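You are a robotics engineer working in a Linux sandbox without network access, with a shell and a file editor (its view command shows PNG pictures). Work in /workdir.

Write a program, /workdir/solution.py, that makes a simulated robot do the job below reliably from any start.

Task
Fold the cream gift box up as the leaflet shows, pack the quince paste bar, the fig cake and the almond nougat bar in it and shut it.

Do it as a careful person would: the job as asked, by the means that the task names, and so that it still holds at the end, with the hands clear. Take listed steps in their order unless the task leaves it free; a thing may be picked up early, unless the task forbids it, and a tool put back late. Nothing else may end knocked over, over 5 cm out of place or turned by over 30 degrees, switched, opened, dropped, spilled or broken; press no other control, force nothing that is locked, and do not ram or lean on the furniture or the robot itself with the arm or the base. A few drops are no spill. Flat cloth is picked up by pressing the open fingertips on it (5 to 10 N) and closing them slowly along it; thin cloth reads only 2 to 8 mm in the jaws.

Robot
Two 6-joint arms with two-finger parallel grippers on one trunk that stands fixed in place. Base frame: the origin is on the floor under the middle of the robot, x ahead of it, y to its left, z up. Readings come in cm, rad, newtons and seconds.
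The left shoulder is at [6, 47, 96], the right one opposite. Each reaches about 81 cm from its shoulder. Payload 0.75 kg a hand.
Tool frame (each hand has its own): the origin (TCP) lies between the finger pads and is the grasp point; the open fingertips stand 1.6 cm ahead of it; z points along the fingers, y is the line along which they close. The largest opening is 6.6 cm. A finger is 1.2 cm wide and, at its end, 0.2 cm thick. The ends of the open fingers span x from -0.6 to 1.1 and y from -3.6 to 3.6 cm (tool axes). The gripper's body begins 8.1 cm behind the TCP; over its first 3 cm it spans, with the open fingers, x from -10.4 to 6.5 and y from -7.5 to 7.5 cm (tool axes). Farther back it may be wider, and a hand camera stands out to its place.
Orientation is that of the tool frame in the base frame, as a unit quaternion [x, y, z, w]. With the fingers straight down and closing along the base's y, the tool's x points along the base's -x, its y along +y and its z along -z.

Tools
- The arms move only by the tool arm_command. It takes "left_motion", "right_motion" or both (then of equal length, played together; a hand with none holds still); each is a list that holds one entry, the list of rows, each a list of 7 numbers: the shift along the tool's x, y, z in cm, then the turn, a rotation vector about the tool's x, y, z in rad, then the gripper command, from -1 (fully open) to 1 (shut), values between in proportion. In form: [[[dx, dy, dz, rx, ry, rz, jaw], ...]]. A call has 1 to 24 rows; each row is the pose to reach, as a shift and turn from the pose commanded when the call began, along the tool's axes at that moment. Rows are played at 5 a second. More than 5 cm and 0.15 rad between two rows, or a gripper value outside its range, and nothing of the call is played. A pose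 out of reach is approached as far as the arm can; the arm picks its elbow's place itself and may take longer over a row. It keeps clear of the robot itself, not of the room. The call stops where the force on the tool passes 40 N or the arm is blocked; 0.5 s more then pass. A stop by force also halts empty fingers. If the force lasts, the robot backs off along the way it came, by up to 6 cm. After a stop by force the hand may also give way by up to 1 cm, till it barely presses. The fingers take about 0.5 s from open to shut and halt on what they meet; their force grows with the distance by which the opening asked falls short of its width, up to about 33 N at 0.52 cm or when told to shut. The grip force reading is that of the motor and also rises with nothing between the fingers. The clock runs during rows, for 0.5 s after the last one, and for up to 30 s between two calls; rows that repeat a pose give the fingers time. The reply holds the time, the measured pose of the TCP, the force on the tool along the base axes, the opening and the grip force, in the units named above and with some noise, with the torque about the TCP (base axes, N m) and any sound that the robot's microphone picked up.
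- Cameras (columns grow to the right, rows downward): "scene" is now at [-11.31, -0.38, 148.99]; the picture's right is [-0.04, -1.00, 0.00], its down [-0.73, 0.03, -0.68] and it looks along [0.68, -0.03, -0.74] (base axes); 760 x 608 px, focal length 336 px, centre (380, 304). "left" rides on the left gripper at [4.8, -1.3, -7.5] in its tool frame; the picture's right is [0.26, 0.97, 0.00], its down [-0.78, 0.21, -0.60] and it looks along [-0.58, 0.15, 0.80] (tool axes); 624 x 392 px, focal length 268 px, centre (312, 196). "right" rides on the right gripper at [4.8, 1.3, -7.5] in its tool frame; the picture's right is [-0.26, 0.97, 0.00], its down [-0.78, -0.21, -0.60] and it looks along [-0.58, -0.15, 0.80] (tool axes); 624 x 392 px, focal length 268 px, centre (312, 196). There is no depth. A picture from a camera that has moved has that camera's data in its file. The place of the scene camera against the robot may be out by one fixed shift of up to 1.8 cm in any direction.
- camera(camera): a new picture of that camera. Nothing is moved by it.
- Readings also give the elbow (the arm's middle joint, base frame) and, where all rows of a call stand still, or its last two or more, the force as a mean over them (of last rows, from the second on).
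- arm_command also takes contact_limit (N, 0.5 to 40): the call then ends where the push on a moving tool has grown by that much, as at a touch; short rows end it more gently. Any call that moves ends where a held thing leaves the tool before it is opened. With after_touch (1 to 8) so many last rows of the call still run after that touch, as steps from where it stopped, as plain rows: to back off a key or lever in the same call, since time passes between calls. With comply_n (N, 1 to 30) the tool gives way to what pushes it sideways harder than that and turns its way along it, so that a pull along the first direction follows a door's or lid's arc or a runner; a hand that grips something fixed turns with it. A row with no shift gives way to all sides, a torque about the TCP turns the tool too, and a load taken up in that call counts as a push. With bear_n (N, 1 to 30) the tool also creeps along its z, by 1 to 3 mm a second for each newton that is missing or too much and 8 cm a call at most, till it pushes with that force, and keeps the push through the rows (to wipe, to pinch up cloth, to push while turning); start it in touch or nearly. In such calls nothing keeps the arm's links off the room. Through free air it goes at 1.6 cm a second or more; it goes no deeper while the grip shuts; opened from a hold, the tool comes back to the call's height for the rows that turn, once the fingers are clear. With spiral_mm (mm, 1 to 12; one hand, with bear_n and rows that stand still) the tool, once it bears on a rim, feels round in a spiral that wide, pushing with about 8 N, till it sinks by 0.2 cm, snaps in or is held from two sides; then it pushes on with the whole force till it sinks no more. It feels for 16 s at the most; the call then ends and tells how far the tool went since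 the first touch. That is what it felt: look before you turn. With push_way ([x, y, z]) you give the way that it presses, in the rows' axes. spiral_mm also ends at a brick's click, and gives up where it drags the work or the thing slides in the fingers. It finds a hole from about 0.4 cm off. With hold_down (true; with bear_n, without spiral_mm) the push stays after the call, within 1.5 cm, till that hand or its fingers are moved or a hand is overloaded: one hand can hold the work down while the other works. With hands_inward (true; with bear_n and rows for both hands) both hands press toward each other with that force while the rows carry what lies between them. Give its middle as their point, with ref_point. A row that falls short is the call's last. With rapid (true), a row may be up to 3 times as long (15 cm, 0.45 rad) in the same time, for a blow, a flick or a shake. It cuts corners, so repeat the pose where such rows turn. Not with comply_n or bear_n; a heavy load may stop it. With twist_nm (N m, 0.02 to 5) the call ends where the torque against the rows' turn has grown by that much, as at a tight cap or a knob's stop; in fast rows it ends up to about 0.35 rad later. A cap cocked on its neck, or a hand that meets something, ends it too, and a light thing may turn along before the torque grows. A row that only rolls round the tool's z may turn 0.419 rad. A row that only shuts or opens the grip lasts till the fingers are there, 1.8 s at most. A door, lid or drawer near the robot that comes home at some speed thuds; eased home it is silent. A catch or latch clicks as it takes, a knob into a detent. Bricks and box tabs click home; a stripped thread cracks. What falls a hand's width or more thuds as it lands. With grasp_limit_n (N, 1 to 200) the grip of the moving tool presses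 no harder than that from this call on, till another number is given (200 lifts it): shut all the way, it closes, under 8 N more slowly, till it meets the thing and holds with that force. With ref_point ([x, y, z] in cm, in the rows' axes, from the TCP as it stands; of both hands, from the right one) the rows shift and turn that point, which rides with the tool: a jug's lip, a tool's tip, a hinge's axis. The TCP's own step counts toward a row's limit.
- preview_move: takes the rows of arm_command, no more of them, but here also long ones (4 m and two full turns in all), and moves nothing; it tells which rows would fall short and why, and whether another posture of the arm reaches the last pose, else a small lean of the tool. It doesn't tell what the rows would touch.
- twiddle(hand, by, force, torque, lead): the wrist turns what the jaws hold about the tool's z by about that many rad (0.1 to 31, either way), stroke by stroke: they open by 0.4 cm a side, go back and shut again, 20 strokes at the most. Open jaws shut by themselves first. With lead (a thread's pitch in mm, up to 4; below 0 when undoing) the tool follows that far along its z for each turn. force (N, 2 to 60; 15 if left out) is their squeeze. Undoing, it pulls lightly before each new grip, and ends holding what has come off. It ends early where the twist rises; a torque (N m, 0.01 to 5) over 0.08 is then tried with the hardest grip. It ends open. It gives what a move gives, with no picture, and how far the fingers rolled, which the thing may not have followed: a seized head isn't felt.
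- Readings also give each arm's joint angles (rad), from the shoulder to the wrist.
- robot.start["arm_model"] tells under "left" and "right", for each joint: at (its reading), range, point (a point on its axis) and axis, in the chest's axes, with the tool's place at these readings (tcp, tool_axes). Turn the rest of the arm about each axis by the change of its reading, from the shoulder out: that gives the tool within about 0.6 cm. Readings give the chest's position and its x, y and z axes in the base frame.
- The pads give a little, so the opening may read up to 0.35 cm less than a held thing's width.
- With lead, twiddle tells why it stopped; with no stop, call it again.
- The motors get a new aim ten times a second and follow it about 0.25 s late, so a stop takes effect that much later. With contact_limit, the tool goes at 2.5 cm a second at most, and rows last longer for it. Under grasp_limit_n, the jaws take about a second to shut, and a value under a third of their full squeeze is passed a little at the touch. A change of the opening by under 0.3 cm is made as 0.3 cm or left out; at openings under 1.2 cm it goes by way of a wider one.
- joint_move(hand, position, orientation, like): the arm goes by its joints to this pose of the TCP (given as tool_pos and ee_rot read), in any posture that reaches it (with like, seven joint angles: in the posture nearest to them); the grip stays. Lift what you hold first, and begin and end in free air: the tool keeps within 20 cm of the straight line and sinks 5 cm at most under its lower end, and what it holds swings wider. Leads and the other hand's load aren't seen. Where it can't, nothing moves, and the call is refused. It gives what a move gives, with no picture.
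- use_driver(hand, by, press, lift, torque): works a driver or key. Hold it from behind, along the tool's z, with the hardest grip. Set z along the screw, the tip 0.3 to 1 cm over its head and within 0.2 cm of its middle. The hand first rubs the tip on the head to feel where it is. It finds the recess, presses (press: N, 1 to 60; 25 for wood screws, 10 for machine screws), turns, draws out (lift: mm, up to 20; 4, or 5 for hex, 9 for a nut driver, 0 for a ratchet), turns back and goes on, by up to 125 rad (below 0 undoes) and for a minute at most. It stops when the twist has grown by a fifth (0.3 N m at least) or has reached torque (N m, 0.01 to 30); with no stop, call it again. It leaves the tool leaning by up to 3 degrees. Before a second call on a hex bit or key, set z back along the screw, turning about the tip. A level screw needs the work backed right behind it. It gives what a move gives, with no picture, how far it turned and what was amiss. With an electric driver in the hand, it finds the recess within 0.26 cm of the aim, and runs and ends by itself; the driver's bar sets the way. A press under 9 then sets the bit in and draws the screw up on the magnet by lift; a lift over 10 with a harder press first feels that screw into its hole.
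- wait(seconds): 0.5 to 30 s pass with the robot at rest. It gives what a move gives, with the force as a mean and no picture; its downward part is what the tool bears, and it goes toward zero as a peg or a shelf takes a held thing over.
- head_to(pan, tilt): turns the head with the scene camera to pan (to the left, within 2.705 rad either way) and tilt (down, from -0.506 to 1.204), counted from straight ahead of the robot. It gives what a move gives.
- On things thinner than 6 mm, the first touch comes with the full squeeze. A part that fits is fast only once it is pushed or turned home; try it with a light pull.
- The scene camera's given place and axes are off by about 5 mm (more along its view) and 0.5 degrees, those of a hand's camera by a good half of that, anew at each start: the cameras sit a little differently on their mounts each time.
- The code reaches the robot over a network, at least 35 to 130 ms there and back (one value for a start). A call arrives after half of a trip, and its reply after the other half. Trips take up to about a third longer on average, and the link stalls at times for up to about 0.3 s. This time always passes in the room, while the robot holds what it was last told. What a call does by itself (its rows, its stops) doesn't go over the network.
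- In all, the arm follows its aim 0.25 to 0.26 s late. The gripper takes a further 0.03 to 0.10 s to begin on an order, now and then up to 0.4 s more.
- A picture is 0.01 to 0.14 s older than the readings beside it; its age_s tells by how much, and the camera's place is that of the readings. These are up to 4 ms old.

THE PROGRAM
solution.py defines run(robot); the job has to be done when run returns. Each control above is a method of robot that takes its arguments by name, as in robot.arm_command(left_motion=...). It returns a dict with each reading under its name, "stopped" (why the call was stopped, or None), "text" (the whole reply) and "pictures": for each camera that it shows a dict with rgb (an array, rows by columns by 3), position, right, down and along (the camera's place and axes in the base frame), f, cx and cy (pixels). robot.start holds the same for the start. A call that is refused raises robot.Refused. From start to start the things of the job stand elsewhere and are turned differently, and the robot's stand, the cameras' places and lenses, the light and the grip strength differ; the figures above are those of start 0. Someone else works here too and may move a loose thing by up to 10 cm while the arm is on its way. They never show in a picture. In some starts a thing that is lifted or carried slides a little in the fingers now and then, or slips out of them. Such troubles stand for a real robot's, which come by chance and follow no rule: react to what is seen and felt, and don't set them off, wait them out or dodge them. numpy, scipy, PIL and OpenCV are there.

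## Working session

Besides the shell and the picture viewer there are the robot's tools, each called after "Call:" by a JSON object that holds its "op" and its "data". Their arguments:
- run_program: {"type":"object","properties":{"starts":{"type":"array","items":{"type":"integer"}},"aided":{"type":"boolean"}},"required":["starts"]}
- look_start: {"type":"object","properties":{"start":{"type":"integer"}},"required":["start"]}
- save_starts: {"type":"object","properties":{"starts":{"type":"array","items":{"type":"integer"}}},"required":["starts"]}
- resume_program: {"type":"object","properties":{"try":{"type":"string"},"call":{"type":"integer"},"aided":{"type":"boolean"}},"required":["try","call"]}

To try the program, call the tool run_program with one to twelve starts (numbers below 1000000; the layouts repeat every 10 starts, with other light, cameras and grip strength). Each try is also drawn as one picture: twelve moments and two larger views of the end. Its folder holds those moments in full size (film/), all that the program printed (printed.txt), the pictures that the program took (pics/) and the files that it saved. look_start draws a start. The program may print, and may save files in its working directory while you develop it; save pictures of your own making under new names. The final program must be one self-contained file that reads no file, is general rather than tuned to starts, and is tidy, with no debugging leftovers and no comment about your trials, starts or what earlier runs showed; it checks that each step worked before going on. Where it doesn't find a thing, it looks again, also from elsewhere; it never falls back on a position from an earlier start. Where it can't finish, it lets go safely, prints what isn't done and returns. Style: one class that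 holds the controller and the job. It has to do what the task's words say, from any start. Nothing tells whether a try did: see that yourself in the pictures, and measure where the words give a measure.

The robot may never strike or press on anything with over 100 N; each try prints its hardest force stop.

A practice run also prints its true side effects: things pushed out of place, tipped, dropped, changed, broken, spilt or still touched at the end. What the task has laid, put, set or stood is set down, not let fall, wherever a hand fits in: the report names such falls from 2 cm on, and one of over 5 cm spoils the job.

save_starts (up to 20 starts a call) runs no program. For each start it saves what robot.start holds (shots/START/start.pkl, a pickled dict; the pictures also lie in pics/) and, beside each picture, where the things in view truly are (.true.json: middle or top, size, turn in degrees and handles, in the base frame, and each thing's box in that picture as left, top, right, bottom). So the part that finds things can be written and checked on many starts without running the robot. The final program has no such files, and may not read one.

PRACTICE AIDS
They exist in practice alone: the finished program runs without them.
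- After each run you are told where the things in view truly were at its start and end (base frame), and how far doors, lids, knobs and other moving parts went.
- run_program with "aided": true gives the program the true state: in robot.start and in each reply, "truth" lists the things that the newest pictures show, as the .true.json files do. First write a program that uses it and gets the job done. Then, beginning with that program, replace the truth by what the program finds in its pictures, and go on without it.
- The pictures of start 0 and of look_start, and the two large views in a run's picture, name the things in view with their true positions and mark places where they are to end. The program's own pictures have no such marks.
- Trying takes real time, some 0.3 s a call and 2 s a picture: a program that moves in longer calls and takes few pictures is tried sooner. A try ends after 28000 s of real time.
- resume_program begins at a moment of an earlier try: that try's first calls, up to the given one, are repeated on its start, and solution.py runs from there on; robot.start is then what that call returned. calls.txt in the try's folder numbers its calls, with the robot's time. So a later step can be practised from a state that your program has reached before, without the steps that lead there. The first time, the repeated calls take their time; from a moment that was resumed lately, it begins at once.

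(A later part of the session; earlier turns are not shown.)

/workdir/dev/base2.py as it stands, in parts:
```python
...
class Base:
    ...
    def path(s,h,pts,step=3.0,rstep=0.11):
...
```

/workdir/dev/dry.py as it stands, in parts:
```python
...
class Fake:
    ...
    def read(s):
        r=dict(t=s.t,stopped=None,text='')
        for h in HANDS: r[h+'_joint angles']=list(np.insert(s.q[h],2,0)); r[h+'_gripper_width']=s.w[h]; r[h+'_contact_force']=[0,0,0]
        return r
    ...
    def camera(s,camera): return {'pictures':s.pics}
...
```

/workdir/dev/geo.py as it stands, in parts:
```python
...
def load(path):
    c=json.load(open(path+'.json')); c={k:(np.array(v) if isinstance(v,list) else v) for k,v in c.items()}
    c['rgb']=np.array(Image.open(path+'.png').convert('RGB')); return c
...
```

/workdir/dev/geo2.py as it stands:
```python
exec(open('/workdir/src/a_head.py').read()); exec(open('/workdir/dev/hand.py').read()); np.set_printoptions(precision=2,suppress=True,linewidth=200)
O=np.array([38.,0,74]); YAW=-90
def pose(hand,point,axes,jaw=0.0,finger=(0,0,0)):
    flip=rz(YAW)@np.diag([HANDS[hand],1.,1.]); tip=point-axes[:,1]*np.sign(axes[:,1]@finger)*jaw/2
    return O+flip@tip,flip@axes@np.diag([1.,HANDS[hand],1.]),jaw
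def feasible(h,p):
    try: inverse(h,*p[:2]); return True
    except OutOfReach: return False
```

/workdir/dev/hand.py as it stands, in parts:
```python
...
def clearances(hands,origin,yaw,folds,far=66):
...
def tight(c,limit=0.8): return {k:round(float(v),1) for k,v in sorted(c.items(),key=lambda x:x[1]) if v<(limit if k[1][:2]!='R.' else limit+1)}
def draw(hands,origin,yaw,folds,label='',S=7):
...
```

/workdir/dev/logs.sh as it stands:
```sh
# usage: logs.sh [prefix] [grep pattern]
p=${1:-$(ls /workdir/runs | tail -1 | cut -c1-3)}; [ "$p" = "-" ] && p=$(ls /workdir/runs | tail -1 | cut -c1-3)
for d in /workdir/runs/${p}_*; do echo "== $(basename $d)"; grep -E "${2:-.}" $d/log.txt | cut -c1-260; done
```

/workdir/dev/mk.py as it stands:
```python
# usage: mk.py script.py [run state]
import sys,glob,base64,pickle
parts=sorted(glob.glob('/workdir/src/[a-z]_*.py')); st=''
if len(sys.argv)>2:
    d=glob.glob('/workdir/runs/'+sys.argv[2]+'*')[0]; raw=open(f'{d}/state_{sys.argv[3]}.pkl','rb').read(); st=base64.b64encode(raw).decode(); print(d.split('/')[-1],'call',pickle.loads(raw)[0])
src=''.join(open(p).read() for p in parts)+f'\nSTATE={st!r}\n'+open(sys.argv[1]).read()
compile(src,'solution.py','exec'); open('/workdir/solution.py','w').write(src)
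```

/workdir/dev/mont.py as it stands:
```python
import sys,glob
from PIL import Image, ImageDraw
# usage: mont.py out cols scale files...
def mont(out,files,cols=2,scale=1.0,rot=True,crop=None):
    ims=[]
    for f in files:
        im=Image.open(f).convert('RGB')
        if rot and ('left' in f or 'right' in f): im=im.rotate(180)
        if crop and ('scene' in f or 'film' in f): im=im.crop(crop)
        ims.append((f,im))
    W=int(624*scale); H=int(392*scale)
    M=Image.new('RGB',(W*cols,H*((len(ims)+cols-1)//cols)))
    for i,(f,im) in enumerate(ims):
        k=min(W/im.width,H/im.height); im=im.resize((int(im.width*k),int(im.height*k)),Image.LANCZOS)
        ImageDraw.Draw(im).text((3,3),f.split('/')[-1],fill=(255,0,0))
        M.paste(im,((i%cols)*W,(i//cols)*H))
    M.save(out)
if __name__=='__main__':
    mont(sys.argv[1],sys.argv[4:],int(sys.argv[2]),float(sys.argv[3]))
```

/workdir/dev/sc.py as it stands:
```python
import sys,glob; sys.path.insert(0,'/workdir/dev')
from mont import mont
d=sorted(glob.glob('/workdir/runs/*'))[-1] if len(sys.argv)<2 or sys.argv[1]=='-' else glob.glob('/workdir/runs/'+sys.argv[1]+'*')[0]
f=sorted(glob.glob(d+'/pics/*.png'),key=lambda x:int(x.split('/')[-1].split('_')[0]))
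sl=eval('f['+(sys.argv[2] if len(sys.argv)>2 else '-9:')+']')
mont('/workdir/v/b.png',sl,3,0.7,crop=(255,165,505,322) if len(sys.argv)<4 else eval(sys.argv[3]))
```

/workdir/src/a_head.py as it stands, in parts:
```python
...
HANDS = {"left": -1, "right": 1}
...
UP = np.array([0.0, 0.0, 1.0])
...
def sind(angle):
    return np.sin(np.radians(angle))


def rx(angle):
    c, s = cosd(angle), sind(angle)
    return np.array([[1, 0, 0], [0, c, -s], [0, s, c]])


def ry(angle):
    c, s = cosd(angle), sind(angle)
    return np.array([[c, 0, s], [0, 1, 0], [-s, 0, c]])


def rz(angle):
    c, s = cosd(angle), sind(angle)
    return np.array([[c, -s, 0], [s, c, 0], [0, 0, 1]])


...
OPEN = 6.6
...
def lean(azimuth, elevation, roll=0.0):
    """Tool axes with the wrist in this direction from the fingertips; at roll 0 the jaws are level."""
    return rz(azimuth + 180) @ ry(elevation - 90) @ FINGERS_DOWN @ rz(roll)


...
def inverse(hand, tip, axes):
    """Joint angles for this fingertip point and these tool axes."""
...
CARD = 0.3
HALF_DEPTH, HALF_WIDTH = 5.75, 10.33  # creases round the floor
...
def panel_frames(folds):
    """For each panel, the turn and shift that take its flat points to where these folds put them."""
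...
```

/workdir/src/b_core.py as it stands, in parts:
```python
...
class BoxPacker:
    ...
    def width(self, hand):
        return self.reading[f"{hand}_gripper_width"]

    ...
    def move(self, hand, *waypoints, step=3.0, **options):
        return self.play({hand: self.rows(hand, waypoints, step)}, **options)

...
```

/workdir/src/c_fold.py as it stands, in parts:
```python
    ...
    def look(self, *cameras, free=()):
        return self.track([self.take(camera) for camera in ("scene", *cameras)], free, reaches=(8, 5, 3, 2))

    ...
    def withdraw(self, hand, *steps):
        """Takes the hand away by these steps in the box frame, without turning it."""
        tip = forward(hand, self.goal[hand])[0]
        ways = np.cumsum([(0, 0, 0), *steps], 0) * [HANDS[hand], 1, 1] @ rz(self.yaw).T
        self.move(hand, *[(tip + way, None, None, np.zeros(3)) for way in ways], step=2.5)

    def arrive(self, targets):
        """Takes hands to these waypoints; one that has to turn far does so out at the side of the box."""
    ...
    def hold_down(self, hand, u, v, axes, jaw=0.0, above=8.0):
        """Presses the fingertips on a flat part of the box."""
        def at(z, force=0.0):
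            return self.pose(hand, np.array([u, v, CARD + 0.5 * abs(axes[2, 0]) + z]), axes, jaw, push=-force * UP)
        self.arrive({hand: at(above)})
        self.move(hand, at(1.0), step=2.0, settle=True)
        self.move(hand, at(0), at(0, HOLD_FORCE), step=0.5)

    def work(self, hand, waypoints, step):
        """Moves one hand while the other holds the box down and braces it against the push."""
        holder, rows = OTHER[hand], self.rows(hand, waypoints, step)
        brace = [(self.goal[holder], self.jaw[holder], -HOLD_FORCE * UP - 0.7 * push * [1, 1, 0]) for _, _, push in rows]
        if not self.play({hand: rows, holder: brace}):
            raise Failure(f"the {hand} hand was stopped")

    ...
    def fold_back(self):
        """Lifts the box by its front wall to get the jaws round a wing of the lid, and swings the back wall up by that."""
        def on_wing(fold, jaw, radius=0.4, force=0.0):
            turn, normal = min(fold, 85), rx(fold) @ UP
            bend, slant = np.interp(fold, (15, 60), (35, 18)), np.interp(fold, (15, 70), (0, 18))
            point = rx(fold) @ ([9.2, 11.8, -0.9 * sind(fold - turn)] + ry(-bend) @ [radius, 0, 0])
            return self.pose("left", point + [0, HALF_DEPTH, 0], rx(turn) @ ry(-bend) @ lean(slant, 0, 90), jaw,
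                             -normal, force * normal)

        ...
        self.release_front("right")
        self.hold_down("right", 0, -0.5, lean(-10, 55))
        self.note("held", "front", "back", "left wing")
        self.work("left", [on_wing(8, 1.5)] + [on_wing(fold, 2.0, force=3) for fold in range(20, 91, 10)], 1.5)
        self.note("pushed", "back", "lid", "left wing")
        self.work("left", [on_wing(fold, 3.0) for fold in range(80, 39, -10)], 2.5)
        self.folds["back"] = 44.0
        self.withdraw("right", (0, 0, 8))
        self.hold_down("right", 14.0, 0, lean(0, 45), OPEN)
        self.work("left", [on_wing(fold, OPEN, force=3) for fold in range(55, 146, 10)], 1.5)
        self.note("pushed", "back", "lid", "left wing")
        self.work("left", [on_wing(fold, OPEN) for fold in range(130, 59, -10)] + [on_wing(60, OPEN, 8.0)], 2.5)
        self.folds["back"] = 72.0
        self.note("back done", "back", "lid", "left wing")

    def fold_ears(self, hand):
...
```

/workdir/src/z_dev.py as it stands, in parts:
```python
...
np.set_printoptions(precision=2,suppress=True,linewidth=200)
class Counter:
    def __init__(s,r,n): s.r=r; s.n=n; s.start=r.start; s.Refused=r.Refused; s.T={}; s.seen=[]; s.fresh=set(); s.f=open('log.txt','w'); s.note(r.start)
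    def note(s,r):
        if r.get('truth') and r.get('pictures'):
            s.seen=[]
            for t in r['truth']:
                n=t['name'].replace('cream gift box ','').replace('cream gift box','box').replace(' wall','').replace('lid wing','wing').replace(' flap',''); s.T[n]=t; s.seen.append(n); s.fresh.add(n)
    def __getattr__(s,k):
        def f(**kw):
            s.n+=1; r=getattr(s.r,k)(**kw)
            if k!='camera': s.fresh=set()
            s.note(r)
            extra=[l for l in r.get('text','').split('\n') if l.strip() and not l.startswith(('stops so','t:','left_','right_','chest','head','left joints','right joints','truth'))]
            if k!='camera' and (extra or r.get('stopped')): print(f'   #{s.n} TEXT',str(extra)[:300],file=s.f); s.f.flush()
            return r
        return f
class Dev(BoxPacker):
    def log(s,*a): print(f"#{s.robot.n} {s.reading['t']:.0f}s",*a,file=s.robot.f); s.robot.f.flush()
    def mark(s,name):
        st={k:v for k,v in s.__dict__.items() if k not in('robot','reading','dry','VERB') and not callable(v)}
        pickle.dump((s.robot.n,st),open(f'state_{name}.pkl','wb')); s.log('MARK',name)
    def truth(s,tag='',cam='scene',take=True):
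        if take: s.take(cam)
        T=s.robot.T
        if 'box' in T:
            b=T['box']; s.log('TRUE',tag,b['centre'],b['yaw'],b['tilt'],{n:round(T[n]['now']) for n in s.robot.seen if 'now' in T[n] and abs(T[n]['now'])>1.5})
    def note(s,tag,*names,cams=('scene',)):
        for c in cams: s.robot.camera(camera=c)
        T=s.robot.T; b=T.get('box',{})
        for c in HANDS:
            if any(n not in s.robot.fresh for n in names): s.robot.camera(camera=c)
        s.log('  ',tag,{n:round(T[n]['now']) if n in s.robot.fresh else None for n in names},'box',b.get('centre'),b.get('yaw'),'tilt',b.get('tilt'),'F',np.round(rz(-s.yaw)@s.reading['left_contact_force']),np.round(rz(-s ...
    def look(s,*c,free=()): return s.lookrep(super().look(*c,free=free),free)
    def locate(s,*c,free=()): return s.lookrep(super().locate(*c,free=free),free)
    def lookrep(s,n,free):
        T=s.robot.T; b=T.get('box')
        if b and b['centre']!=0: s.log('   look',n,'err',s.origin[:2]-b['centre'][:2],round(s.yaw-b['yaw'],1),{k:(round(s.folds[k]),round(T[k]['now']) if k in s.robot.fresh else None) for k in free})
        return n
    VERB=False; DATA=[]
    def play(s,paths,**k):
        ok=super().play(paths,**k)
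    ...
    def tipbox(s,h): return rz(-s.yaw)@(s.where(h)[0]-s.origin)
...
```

View /workdir/v/b.png

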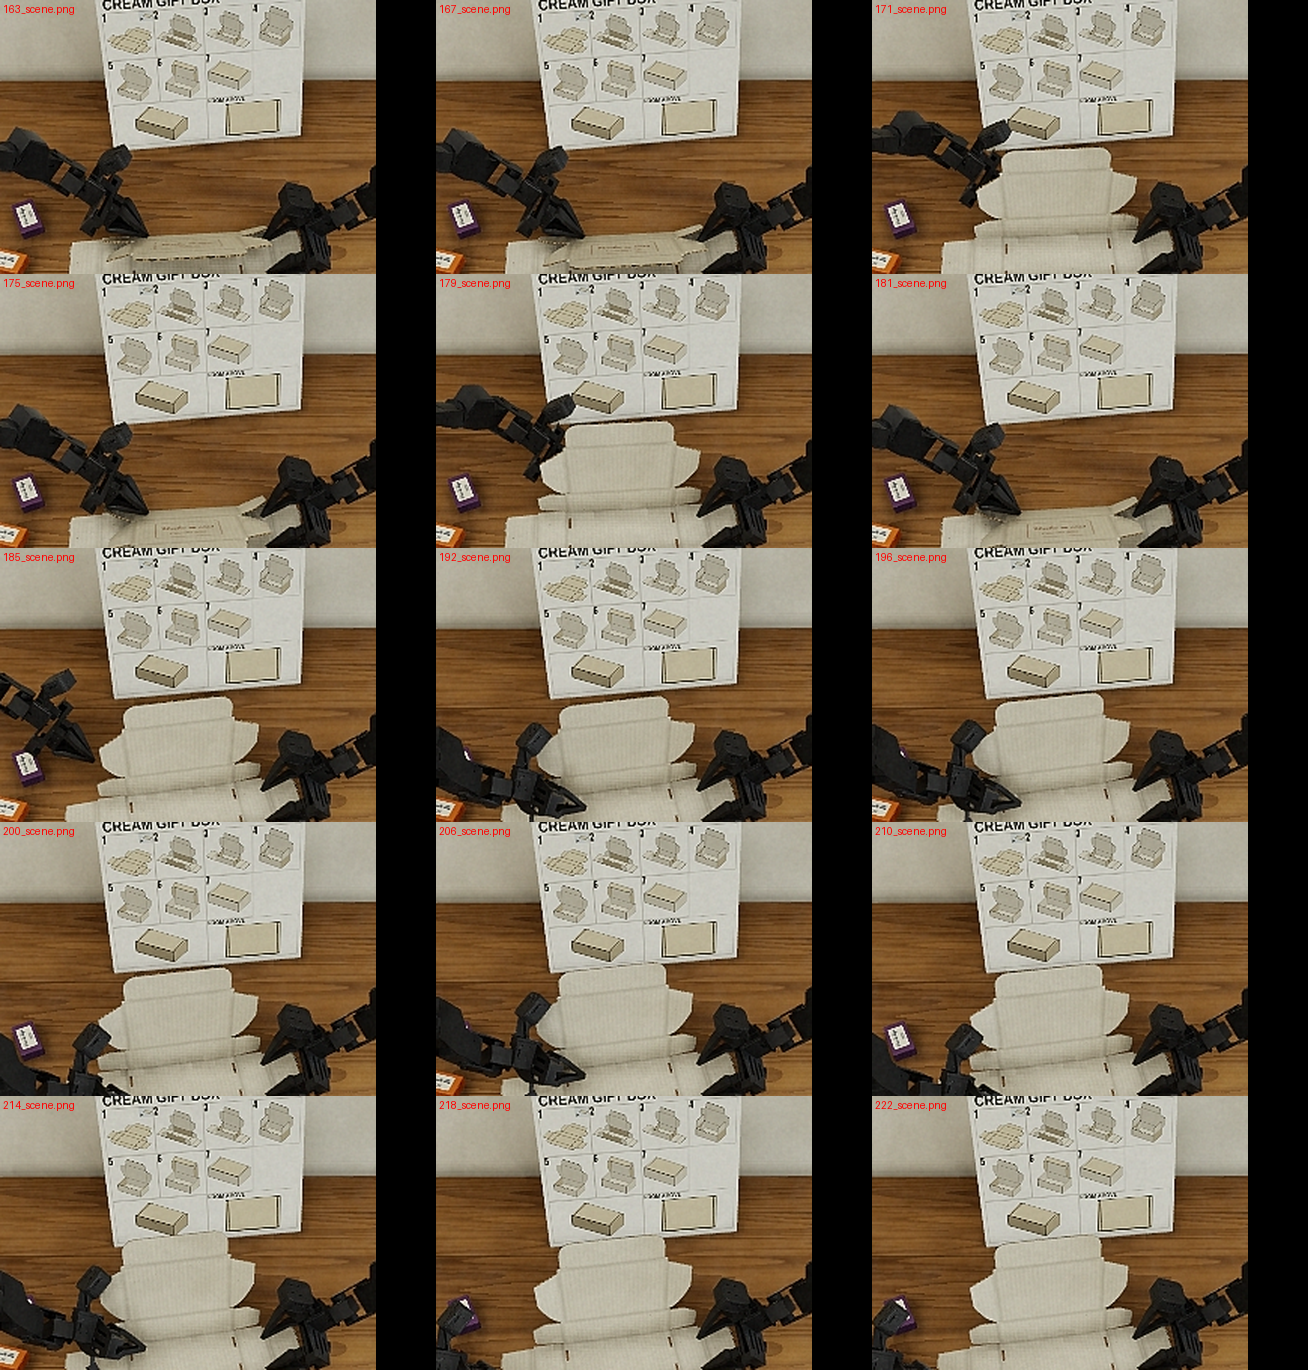

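```bash
cd /workdir && cat > dev/s11.py <<'EOF'
def script(b):
    hand='right'; names=['front','back','right front ear','right back ear']
    b.folds.update({'front':64,'back':59,'right front ear':76,'right back ear':76,'left front ear':76,'left back ear':76,'left wing':18})
    def at(fold,above=0.0,force=0.0,dv=0.15,reach=4.62):
        turn,shift=panel_frames({'back':fold,'right back ear':76})['right back ear']
        u,v,z=turn@[9.98+reach,9.3+0.52*(5.52-reach),0.15]+shift
        return b.pose(hand,np.array([u,dv,z+above]),rx(np.interp(fold,(75,92),(0,12)))@lean(0,90,0),min(2*v-0.2,OPEN),push=-force*UP)
    b.withdraw(hand,(2,0,7))
    b.arrive({hand:at(62,5)}); b.look(hand); b.note('hover',*names,cams=['right','left'])
    b.move(hand,at(62,1.0),step=1.5,settle=True); b.note('near',*names,cams=['right']); b.log(b.tipbox(hand))
    b.move(hand,at(62),at(62,force=5),step=0.5); b.note('touch',*names,cams=['right']); b.log(b.tipbox(hand),b.width(hand))
    for folds in ((66,70,74),(78,82,86),(90,93)):
        b.move(hand,*[at(f,force=8) for f in folds],hold=1); b.folds.update(front=folds[-1],back=folds[-1]); b.note(str(folds[-1]),*names,cams=['right']); b.log(b.tipbox(hand),b.width(hand))
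    b.move(hand,at(93,force=14),hold=1); b.note('hard',*names,cams=['right']); b.log(b.tipbox(hand),b.width(hand))
    b.mark('pressed')
EOF
python3 dev/mk.py dev/s11.py 030 ears && python3 dev/dry.py "[186,190]" | cut -c1-220
```

```text
030_start7 call 168
#177  3 R.f-|right back ear:0.7@2
#181  3 R.f-|right back ear:-0.2@1 R.f+|right front ear:-0.1@1
#185  3 R.f+|right front ear:-0.3@1 R.f-|right back ear:-0.3@2
#189  3 R.f+|right front ear:-0.3@1 R.f-|right back ear:-0.2@1
#193  2 R.f+|right front ear:-0.3@1 R.f-|right back ear:-0.3@1
#197  2 R.rail|right wing:-0.6@1 R.rail|lid:-0.6@1 R.rail|tuck:-0.4@1 R.f+|right front ear:-0.3@1 R.f-|right back ear:-0.0@1 R.f+|right back ear:0.7@1
dry ok, calls 32 time 14
```

Call:
{"op": "resume_program", "data": {"try": "030_start7", "call": 168, "aided": true}}

```text
start 7: the program ran to its end; ended at 290 s after 34 calls; force stops 0; side effects: gift left side is still touched; gift right front ear is still touched; picture: runs/035_start7/film.png
truly, at the start (base frame, cm): cream gift box middle [37.3, -10.1, 74.1], turned -60.0 degrees; quince paste bar middle [36.7, 33.9, 75.0], turned -105.0 degrees; cream gift box inside top [37.6, -9.9, 74.3], turned -60.0 degrees; fig cake middle [46.9, 31.6, 75.0], turned 27.0 degrees; almond nougat bar middle [30.0, -37.5, 75.0], turned -171.0 degrees; cream gift box left inner wall middle [27.8, 6.3, 74.1], turned to 0.0 degrees (shut 90.0, open 0.0); cream gift box left wall top middle [29.3, 3.8, 74.1], turned to 0.0 degrees (shut 90.0, open 0.0); cream gift box left back ear middle [38.2, 4.9, 74.1], turned to 0.0 degrees (shut 90.0, open 0.0); cream gift box front wall middle [30.1, -14.3, 74.1], turned to 0.0 degrees (shut 90.0, open 0.0); cream gift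 box left outer wall middle [30.8, 1.2, 74.1], turned to -0.0 degrees (shut 90.0, open 0.0); cream gift box right front ear middle [36.4, -25.0, 74.1], turned to -0.0 degrees (shut 90.0, open 0.0); cream gift box left lid wing middle [46.2, 8.0, 74.1], turned to 0.0 degrees (shut 90.0, open 0.0); cream gift box right outer wall middle [43.8, -21.3, 74.1], turned to -0.0 degrees (shut 90.0, open 0.0); cream gift box left front ear middle [23.9, -3.4, 74.1], turned to -0.0 degrees (shut 90.0, open 0.0); cream gift box right wall top middle [45.3, -23.9, 74.1], turned to 0.0 degrees (shut 90.0, open 0.0); cream gift box back wall middle [44.6, -5.8, 74.1], turned to -0.0 degrees (shut 90.0, open 0.0)
truly, at the end (base frame, cm): cream gift box middle [38.4, 0.6, 74.1], turned -89.0 degrees; quince paste bar middle [36.7, 33.9, 75.0], turned -105.0 degrees; cream gift box inside top [38.8, 0.6, 74.3], turned -89.0 degrees; fig cake middle [46.9, 31.6, 75.0], turned 27.0 degrees; almond nougat bar middle [30.0, -37.5, 75.0], turned -171.0 degrees; cream gift box left wall top middle [38.0, 16.6, 74.1], turned to 0.3 degrees (shut 90.0, open 0.0); cream gift box left outer wall middle [38.1, 13.6, 74.1], turned to -0.0 degrees (shut 90.0, open 0.0); cream gift box right back ear middle [43.1, -9.9, 77.4], turned to 77.0 degrees (shut 90.0, open 0.0); cream gift box right front ear middle [34.7, -10.3, 77.1], turned to 70.3 degrees (shut 90.0, open 0.0); cream gift box left inner wall middle [38.0, 19.5, 74.2], turned to 0.0 degrees (shut 90.0, open 0.0); cream gift box right outer wall middle [38.7, -12.4, 74.1], turned to -0.0 degrees (shut 90.0, open 0.0); cream gift box left front ear middle [34.2, 11.1, 77.2], turned to 75.2 degrees (shut 90.0, open 0.0); cream gift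 box left back ear middle [42.6, 11.3, 77.4], turned to 75.2 degrees (shut 90.0, open 0.0); cream gift box right wall top middle [38.8, -15.4, 74.2], turned to 0.9 degrees (shut 90.0, open 0.0); cream gift box right inner wall middle [38.8, -18.3, 74.2], turned to -0.0 degrees (shut 90.0, open 0.0); cream gift box right lid wing middle [48.7, -10.3, 84.3], turned to 0.1 degrees (shut 90.0, open 0.0)
truly, parts that move: cream gift box left inner wall turns from 90 (shut) to 0 (open) degrees: 0 at the start, 0 to 0 on the way, 0 at the end; cream gift box left wall top turns from 90 (shut) to 0 (open) degrees: 0 at the start, 0 to 0.3 on the way, 0.3 at the end; cream gift box left back ear turns from 90 (shut) to 0 (open) degrees: 0 at the start, 0 to 75.2 on the way, 75.2 at the end; cream gift box front wall turns from 90 (shut) to 0 (open) degrees: 0 at the start, 0 to 63.5 on the way, 63.5 at the end; cream gift box left outer wall turns from 90 (shut) to 0 (open) degrees: -0 at the start, -0 to -0 on the way, -0 at the end; cream gift box right front ear turns from 90 (shut) to 0 (open) degrees: -0 at the start, -0 to 75.8 on the way, 70.3 at the end; cream gift box left lid wing turns from 90 (shut) to 0 (open) degrees: 0 at the start, 0 to 18.1 on the way, 18.1 at the end; cream gift box right outer wall turns from 90 (shut) to 0 (open) degrees: -0 at the start, -0 to -0 on the way, -0 at the end
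```

```bash
cd /workdir && sh dev/logs.sh | sed 's/right //g' && python3 dev/sc.py - ":" "(270,170,500,330)"; ls runs/035*/pics | grep png
```

```text
== 035_start7
#174 280s    look 188 err [-0.11 -0.62] -0.3 {}
#178 280s    hover {'front': None, 'back': None, 'front ear': 75, 'back ear': 77} box [38.4, 0.6, 74.1] -89.0 tilt 0 F [-4. -4. 24.] [ 7. -6.  1.]
#182 282s    near {'front': None, 'back': None, 'front ear': 75, 'back ear': 77} box [38.4, 0.6, 74.1] -89.0 tilt 0 F [-4. -4. 24.] [-0.  0.  3.]
#182 282s [10.98  0.16  6.83]
#186 283s    touch {'front': None, 'back': None, 'front ear': 75, 'back ear': 77} box [38.4, 0.6, 74.1] -89.0 tilt 0 F [-3. -4. 22.] [-2.  0. 11.]
#186 283s [11.28 -0.05  5.65] 6.52
#190 285s    74 {'front': None, 'back': None, 'front ear': 74, 'back ear': 76} box [38.4, 0.6, 74.1] -89.0 tilt 0 F [-3. -3. 22.] [ 1. -2. 17.]
#190 285s [11.4  -0.03  5.27] 4.77
#194 286s    86 {'front': None, 'back': None, 'front ear': 76, 'back ear': 78} box [38.4, 0.6, 74.1] -89.0 tilt 0 F [-4. -3. 24.] [-5.  2.  6.]
#194 286s [11.22  0.01  4.49] 2.81
#198 288s    93 {'front': None, 'back': None, 'front ear': 72, 'back ear': 77} box [38.4, 0.6, 74.1] -89.0 tilt 0 F [-5. -4. 25.] [-6.  6. -1.]
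#198 288s [11.82  0.32  3.4 ] 1.91
#202 289s    hard {'front': None, 'back': None, 'front ear': 70, 'back ear': 77} box [38.4, 0.6, 74.1] -89.0 tilt 0 F [-4. -5. 23.] [-5.  7.  1.]
#202 289s [12.    0.38  3.27] 1.87
#202 289s MARK pressed
208_right.png
213_scene.png
214_right.png
215_right.png
216_left.png
217_left.png
218_right.png
220_right.png
221_left.png
222_right.png
224_right.png
225_left.png
226_right.png
228_right.png
229_left.png
230_right.png
232_right.png
233_left.png
234_right.png
236_right.png
237_left.png
238_right.png
240_right.png
241_left.png
242_right.png
```

```bash
cd /workdir && python3 - <<'EOF'
import sys,glob; sys.path.insert(0,'dev')
from mont import mont
d='runs/035_start7/pics/'
mont('v/b.png',[d+n+'.png' for n in '215_right 220_right 224_right 228_right 232_right 236_right'.split()],2,1.0)
EOF
```

```text
(no output)
```

View /workdir/v/b.png

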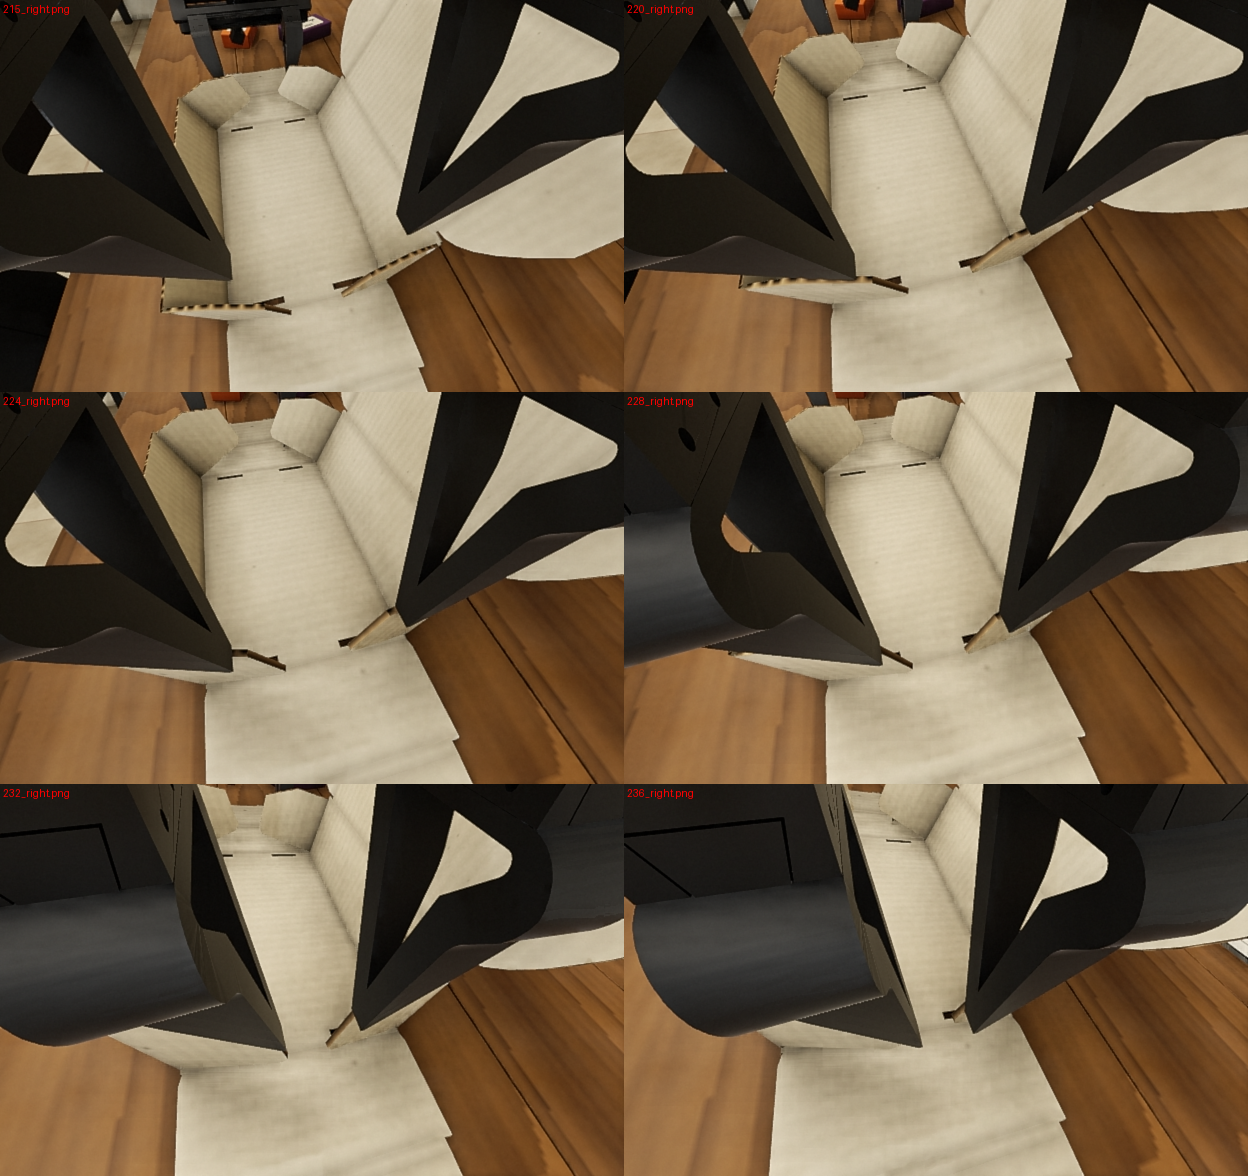

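```bash
cd /workdir && cat > dev/t14.py <<'EOF'
exec(open('/workdir/dev/geo2.py').read())
def on_wing(fold, jaw, radius=0.4, sl=18):
    turn, normal = min(fold, 85), rx(fold) @ UP
    bend, slant = np.interp(fold, (15, 60), (35, 18)), np.interp(fold, (15, 70,130,165), (0, 18,18,sl))
    point = rx(fold) @ ([9.2, 11.8, -0.9 * sind(fold - turn)] + ry(-bend) @ [radius, 0, 0])
    return pose("left", point + [0, HALF_DEPTH, 0], rx(turn) @ ry(-bend) @ lean(slant, 0, 90), jaw, -normal)
hold=pose('right',np.array([14,0,0.65]),lean(0,45),6.6)
fr=[]
for fold,back,lid in ((145,126,11),(155,138,13),(165,143,22)):
  for sl in (18,30):
    p=on_wing(fold,6.6,sl=sl); folds={'back':back,'lid':lid,'front':71,'left wing':20}
    print(fold,sl,feasible('left',p),tight(clearances({'left':p,'right':hold},O,YAW,folds)))
    if sl==18: fr.append(draw({'left':p,'right':hold},O,YAW,folds,str(fold)))
cv2.imwrite('v/b.png',np.vstack(fr))
EOF
python3 dev/t14.py
```

```text
145 18 True {('L.f+', 'left wing'): -0.9, ('R.f-', 'right back ear'): -0.6, ('R.f+', 'right outer'): -0.0, ('R.f-', 'right outer'): -0.0, ('R.f-', 'table'): 0.3, ('R.f+', 'table'): 0.3, ('R.f-', 'right top'): 0.6, ('R.f+', 'right top'): 0.6}
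145 30 True {('L.f+', 'left wing'): -0.9, ('R.f-', 'right back ear'): -0.6, ('R.f+', 'right outer'): -0.0, ('R.f-', 'right outer'): -0.0, ('R.f-', 'table'): 0.3, ('R.f+', 'table'): 0.3, ('R.f-', 'right top'): 0.6, ('R.f+', 'right top'): 0.6}
155 18 False {('L.f+', 'left wing'): -0.7, ('R.f-', 'right back ear'): -0.5, ('R.f+', 'right outer'): -0.0, ('R.f-', 'right outer'): -0.0, ('L.rail', 'platform'): 0.0, ('R.f-', 'table'): 0.3, ('R.f+', 'table'): 0.3, ('R.f-', 'right top'): 0.6, ('R.f+', 'right top'): 0.6, ('L.f+', 'lid'): 0.7}
155 30 True {('L.f+', 'left wing'): -0.6, ('R.f-', 'right back ear'): -0.5, ('R.f+', 'right outer'): -0.0, ('R.f-', 'right outer'): -0.0, ('R.f-', 'table'): 0.3, ('R.f+', 'table'): 0.3, ('L.f+', 'lid'): 0.6, ('R.f-', 'right top'): 0.6, ('R.f+', 'right top'): 0.6, ('L.rail', 'platform'): 0.8}
165 18 False {('L.rail', 'platform'): -0.8, ('L.f+', 'left wing'): -0.5, ('R.f-', 'right back ear'): -0.4, ('L.f+', 'left front ear'): -0.1, ('R.f+', 'right outer'): -0.0, ('R.f-', 'right outer'): -0.0, ('R.f-', 'table'): 0.3, ('R.f+', 'table'): 0.3, ('L.body', 'platform'): 0.6, ('R.f-', 'right top'): 0.6, ('R.f+', 'right top'): 0.6, ('L.f-', 'tuck'): 0.7, ('L.f+', 'lid'): 0.7, ('L.f+', 'front'): 0.7}
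165 30 True {('L.f+', 'left wing'): -0.5, ('R.f-', 'right back ear'): -0.4, ('L.rail', 'platform'): -0.1, ('R.f+', 'right outer'): -0.0, ('R.f-', 'right outer'): -0.0, ('L.f-', 'tuck'): 0.1, ('R.f-', 'table'): 0.3, ('R.f+', 'table'): 0.3, ('L.f+', 'left front ear'): 0.3, ('L.f+', 'lid'): 0.5, ('R.f-', 'right top'): 0.6, ('R.f+', 'right top'): 0.6, ('L.f+', 'front'): 0.7}
```

View /workdir/v/b.png

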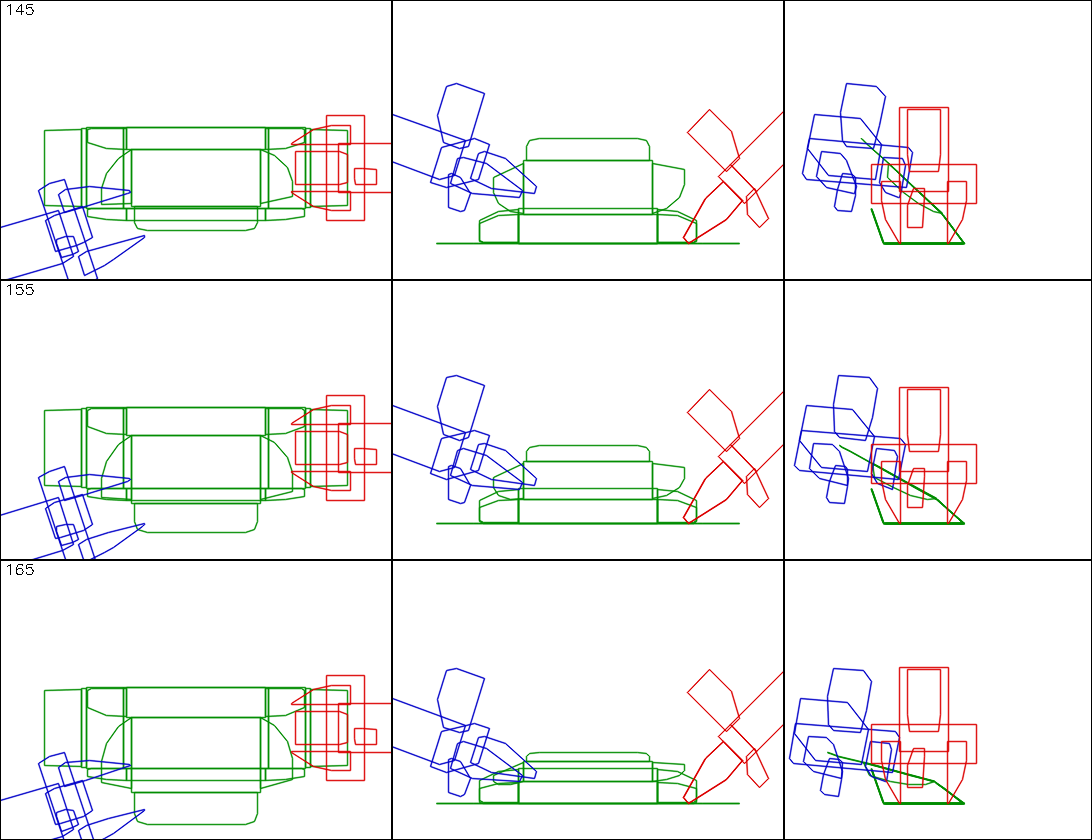

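```bash
cd /workdir && cat > dev/t14.py <<'EOF'
exec(open('/workdir/dev/geo2.py').read())
def on_wing(fold, jaw, radius=0.4, sl=18,be=0,tu=85):
    turn, normal = np.interp(fold,(0,85,110,150),(0,85,85,tu)), rx(fold) @ UP
    bend, slant = np.interp(fold, (15, 60,100,145), (35, 18,18,be)), np.interp(fold, (15, 70,100,145), (0, 18,18,sl))
    point = rx(fold) @ ([9.2, 11.8, -0.7 * sind(fold - turn)] + ry(-bend) @ [radius, 0, 0])
    return pose("left", point + [0, HALF_DEPTH, 0], rx(turn) @ ry(-bend) @ lean(slant, 0, 90), jaw, -normal)
hold=pose('right',np.array([13.5,-2.0,0.65]),lean(0,45),5.0)
for sl,be,tu in ((30,0,85),(35,0,85),(35,-10,85),(35,0,100),(35,0,70),(40,10,85)):
  print(sl,be,tu)
  for fold,back,lid in ((115,100,10),(135,120,11),(145,128,11),(155,138,13),(165,143,22)):
    p=on_wing(fold,6.6,sl=sl,be=be,tu=tu); folds={'back':back,'lid':lid,'front':71,'left wing':20}
    try: q=np.round(inverse('left',*p[:2])[3:],2)
    except OutOfReach as e: q=str(e)[-26:]
    print('  ',fold,q,{k:v for k,v in tight(clearances({'left':p,'right':hold},O,YAW,folds)).items() if not (k[0][:3]=='R.f' and k[1] in('table','right outer','right top'))})
EOF
python3 dev/t14.py | cut -c1-230
```

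```text
30 0 85
   115 [ 2.12  0.87 -2.61] {('L.f+', 'left wing'): -0.8, ('R.f+', 'right front ear'): 0.6}
   135 [ 1.94  0.86 -2.56] {('L.f+', 'left wing'): -0.5, ('L.f+', 'lid'): 0.5, ('R.f+', 'right front ear'): 0.6}
   145 [ 1.85  0.86 -2.55] {('L.f+', 'left wing'): -0.6, ('R.f+', 'right front ear'): 0.6, ('L.f+', 'lid'): 0.6}
   155 [ 1.93  0.87 -2.63] {('L.f+', 'left wing'): -0.5, ('L.f+', 'lid'): 0.5, ('R.f+', 'right front ear'): 0.6}
   165 [ 2.    0.89 -2.72] {('L.f+', 'left wing'): -0.5, ('L.f+', 'lid'): 0.5, ('R.f+', 'right front ear'): 0.6, ('R.f-', 'right back ear'): 0.6, ('L.f+', 'front'): 0.8}
35 0 85
   115 [ 2.09  0.83 -2.57] {('L.f+', 'left wing'): -0.8, ('R.f+', 'right front ear'): 0.6}
   135 [ 1.86  0.78 -2.46] {('L.f+', 'left wing'): -0.4, ('L.f+', 'lid'): 0.5, ('R.f+', 'right front ear'): 0.6}
   145 [ 1.75  0.77 -2.41] {('L.f+', 'left wing'): -0.5, ('L.f+', 'lid'): 0.5, ('R.f+', 'right front ear'): 0.6}
   155 [ 1.84  0.77 -2.51] {('L.f+', 'left wing'): -0.5, ('L.f+', 'lid'): 0.5, ('R.f+', 'right front ear'): 0.6}
   165 [ 1.92  0.79 -2.61] {('L.f+', 'left wing'): -0.5, ('L.f+', 'lid'): 0.5, ('R.f+', 'right front ear'): 0.6, ('R.f-', 'right back ear'): 0.6, ('L.f+', 'front'): 0.8}
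35 -10 85
   115 [ 1.99  0.86 -2.53] {('L.f+', 'left wing'): -0.7, ('R.f+', 'right front ear'): 0.6}
   135 [ 1.66  0.88 -2.4 ] {('L.f+', 'left wing'): -0.5, ('L.f+', 'lid'): 0.4, ('R.f+', 'right front ear'): 0.6}
   145 [ 1.51  0.89 -2.35] {('L.f+', 'left wing'): -0.4, ('L.f+', 'lid'): 0.5, ('R.f+', 'right front ear'): 0.6}
   155 [ 1.58  0.88 -2.44] {('L.f+', 'left wing'): -0.4, ('L.f+', 'lid'): 0.3, ('R.f+', 'right front ear'): 0.6}
   165 [ 1.64  0.88 -2.52] {('L.f+', 'left wing'): -0.4, ('L.f+', 'lid'): 0.4, ('R.f+', 'right front ear'): 0.6, ('R.f-', 'right back ear'): 0.6}
35 0 100
   115 [ 2.12  0.83 -2.63] {('L.f+', 'left wing'): -0.8, ('R.f+', 'right front ear'): 0.6}
   135 [ 2.06  0.76 -2.77] {('L.f+', 'left wing'): -0.5, ('R.f+', 'right front ear'): 0.6, ('L.f+', 'lid'): 0.6}
   145 [ 2.06  0.7  -2.85] {('L.f+', 'left wing'): -0.5, ('R.f+', 'right front ear'): 0.6, ('L.f+', 'lid'): 0.7}
   155  [ 0.49  2.21  0.73 -3.02] {('L.f+', 'left wing'): -0.4, ('L.f+', 'lid'): 0.5, ('R.f+', 'right front ear'): 0.6}
   165  [ 0.55  2.28  0.77 -3.1 ] {('L.f+', 'left wing'): -0.4, ('L.f+', 'lid'): 0.5, ('R.f+', 'right front ear'): 0.6, ('R.f-', 'right back ear'): 0.6}
35 0 70
   115 [ 2.05  0.83 -2.51] {('L.f+', 'left wing'): -0.7, ('R.f+', 'right front ear'): 0.6, ('L.f+', 'lid'): 0.8}
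   135 [ 1.69  0.85 -2.19] {('L.f+', 'left wing'): -0.4, ('L.f+', 'lid'): 0.4, ('R.f+', 'right front ear'): 0.6}
   145 [ 1.53  0.89 -2.07] {('L.f+', 'left wing'): -0.5, ('L.f+', 'lid'): 0.5, ('R.f+', 'right front ear'): 0.6}
   155 [ 1.58  0.9  -2.11] {('L.f+', 'left wing'): -0.3, ('L.f+', 'lid'): 0.5, ('R.f+', 'right front ear'): 0.6}
   165 [ 1.5   0.94 -2.09] {('L.f+', 'left back ear'): -0.9, ('L.f-', 'left wing'): -0.4, ('L.f+', 'back'): 0.2, ('L.f+', 'left wing'): 0.2, ('L.f-', 'lid'): 0.5, ('R.f+', 'right front ear'): 0.6, ('L.f+', 'floor'): 0.6, ('L.f-', 
40 10 85
   115 [ 2.16  0.75 -2.57] {('L.f+', 'left wing'): -0.9, ('R.f+', 'right front ear'): 0.6}
   135 [ 1.98  0.61 -2.42] {('L.f+', 'left wing'): -0.6, ('L.f+', 'lid'): 0.5, ('R.f+', 'right front ear'): 0.6}
   145 [ 1.87  0.55 -2.32] {('L.f+', 'left wing'): -0.6, ('R.f+', 'right front ear'): 0.6, ('L.f+', 'lid'): 0.6}
   155 [ 2.    0.56 -2.45] {('L.f+', 'left wing'): -0.3, ('L.f+', 'lid'): 0.5, ('R.f+', 'right front ear'): 0.6}
   165 [ 2.11  0.59 -2.57] {('L.f+', 'left wing'): -0.4, ('L.f-', 'tuck'): 0.5, ('L.f+', 'lid'): 0.5, ('R.f+', 'right front ear'): 0.6, ('R.f-', 'right back ear'): 0.6, ('L.f+', 'front'): 0.7, ('L.f+', 'left front ear'): 0.8}
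```

```bash
cd /workdir && python3 - <<'EOF'
p='src/c_fold.py'; s=open(p).read()
s=s.replace("""            bend, slant = np.interp(fold, (15, 60), (35, 18)), np.interp(fold, (15, 70), (0, 18))
            point = rx(fold) @ ([9.2, 11.8, -0.9 * sind(fold - turn)]""","""            bend = np.interp(fold, (15, 60, 100, 145), (35, 18, 18, 0))
            slant = np.interp(fold, (15, 70, 100, 145), (0, 18, 18, 35))
            point = rx(fold) @ ([9.2, 11.8, -0.7 * sind(fold - turn)]""")
s=s.replace('''self.hold_down("right", 14.0, 0, lean(0, 45), OPEN)
        self.work("left", [on_wing(fold, OPEN, force=3) for fold in range(55, 146, 10)], 1.5)''','''self.hold_down("right", 13.5, -2.0, lean(0, 45), 5.0)
        self.work("left", [on_wing(fold, OPEN, force=3) for fold in range(55, 166, 10)], 1.5)''')
s=s.replace('for fold in range(130, 59, -10)] + [on_wing(60, OPEN, 8.0)], 2.5)\n        self.folds["back"] = 72.0','for fold in range(150, 69, -10)] + [on_wing(70, OPEN, 8.0)], 2.5)\n        self.folds["back"] = 76.0')
s+='''
    def on_ears(self, hand, fold, above=0.0, force=0.0):
        """The waypoint with a fingertip on the top edge of either ear, when both walls are folded so far."""
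        turn, shift = panel_frames({"back": fold, "right back ear": 76})["right back ear"]
        u, v, z = turn @ [14.3, 9.92, CARD / 2] + shift
        return self.pose(hand, np.array([u, 0, z + above]), rx(np.interp(fold, (76, 92), (0, 12))) @ lean(0, 90),
                         min(2 * v - 0.2, OPEN), push=-force * UP)
'''
open(p,'w').write(s)
p='src/z_dev.py'; s=open(p).read()
s=s.replace("""        T=s.robot.T; b=T.get('box',{})
        for c in HANDS:
            if any(n not in s.robot.fresh for n in names): s.robot.camera(camera=c)
""","""        T=s.robot.T
        def derive():
            b=T.get('box',{})
            for w,sg in (('front',-1),('back',1)):
                if w in s.robot.fresh or not b or b['centre']==0: continue
                es=[]
                for h in HANDS:
                    n=f'{h} {w} ear'
                    if n in s.robot.fresh:
                        v=sg*(rz(-b['yaw'])@(np.array(T[n]['centre'])-b['centre']))[1]-5.75; bb=2.75*sind(T[n]['now'])
                        es.append(np.degrees(np.arccos(np.clip(v/np.hypot(2.68,bb),-1,1))-np.arctan2(bb,2.68)))
                if es: T[w]={'now':np.mean(es)+0.0,'derived':1}; s.robot.fresh.add(w)
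        for c in HANDS:
            if any(n not in s.robot.fresh for n in names): derive()
            if any(n not in s.robot.fresh for n in names): s.robot.camera(camera=c)
        derive(); b=T.get('box',{})
""").replace("{n:round(T[n]['now']) if n in s.robot.fresh else None for n in names},'box',b.get('centre'),b.get('yaw'),'tilt',b.get('tilt'),'F',np.round(rz(-s.yaw)@s.reading['left_contact_force']),np.round(rz(-s.yaw)@s.reading['right_contact_force']))",
"' '.join(short(n)+':'+(('~' if 'derived' in T[n] else '')+str(round(T[n]['now'])) if n in s.robot.fresh else '?') for n in names),'box',b.get('centre'),b.get('yaw'),*(['tilt',b['tilt']] if b.get('tilt') else []),'F',np.int32(rz(-s.yaw)@s.reading['left_contact_force']),np.int32(rz(-s.yaw)@s.reading['right_contact_force']))")
s=s.replace("class Counter:","def short(n): return n.replace('right ','R').replace('left ','L').replace('front ear','fe').replace('back ear','be')\nclass Counter:")
open(p,'w').write(s)
EOF
cat > dev/s11.py <<'EOF'
def script(b):
    b.fold_back(); b.mark('back')
    b.fold_ears('left'); b.withdraw('right',(0,0,8)); b.hold_down('left',14,0,lean(0,45),OPEN); b.fold_ears('right'); b.mark('ears')
    hand='right'; names=['front','back','right front ear','right back ear']
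    b.folds.update({'front':64,'back':70,'right front ear':76,'right back ear':76,'left front ear':76,'left back ear':76,'left wing':18})
    at=lambda *a,**k:b.on_ears(hand,*a,**k)
    b.withdraw(hand,(2,0,7))
    b.arrive({hand:at(66,5)}); b.look(hand); b.note('hover',*names,cams=['right','left'])
    b.move(hand,at(66,1.0),step=1.5,settle=True); b.note('near',*names,cams=['right']); b.log(b.tipbox(hand))
    b.move(hand,at(66),at(66,force=10),step=0.5); b.note('touch',*names,cams=['right']); b.log(b.tipbox(hand),b.width(hand))
    for folds in ((70,74),(78,82),(86,90)):
        b.move(hand,*[at(f,force=12) for f in folds],hold=1); b.folds.update(front=folds[-1],back=folds[-1]); b.note(str(folds[-1]),*names,cams=['right']); b.log(b.tipbox(hand),b.width(hand))
    b.move(hand,at(90,force=16),hold=1); b.note('hard',*names,cams=['right']); b.log(b.tipbox(hand),b.width(hand))
    b.mark('pressed')
EOF
python3 dev/mk.py dev/s11.py 028 front && CHECK=0 python3 dev/dry.py | cut -c1-220; python3 - <<'EOF'
import json
for t in json.load(open('/workdir/shots/7/pics/000_scene.true.json')):
    if 'ear' in t['name'] or 'wall' in t['name']: print({k:v for k,v in t.items() if k not in('box',)})
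EOF
```

```text
028_start7 call 90
dry ok, calls 119 time 115Traceback (most recent call last):
  File "<stdin>", line 3, in <module>
TypeError: string indices must be integers, not 'str'
```

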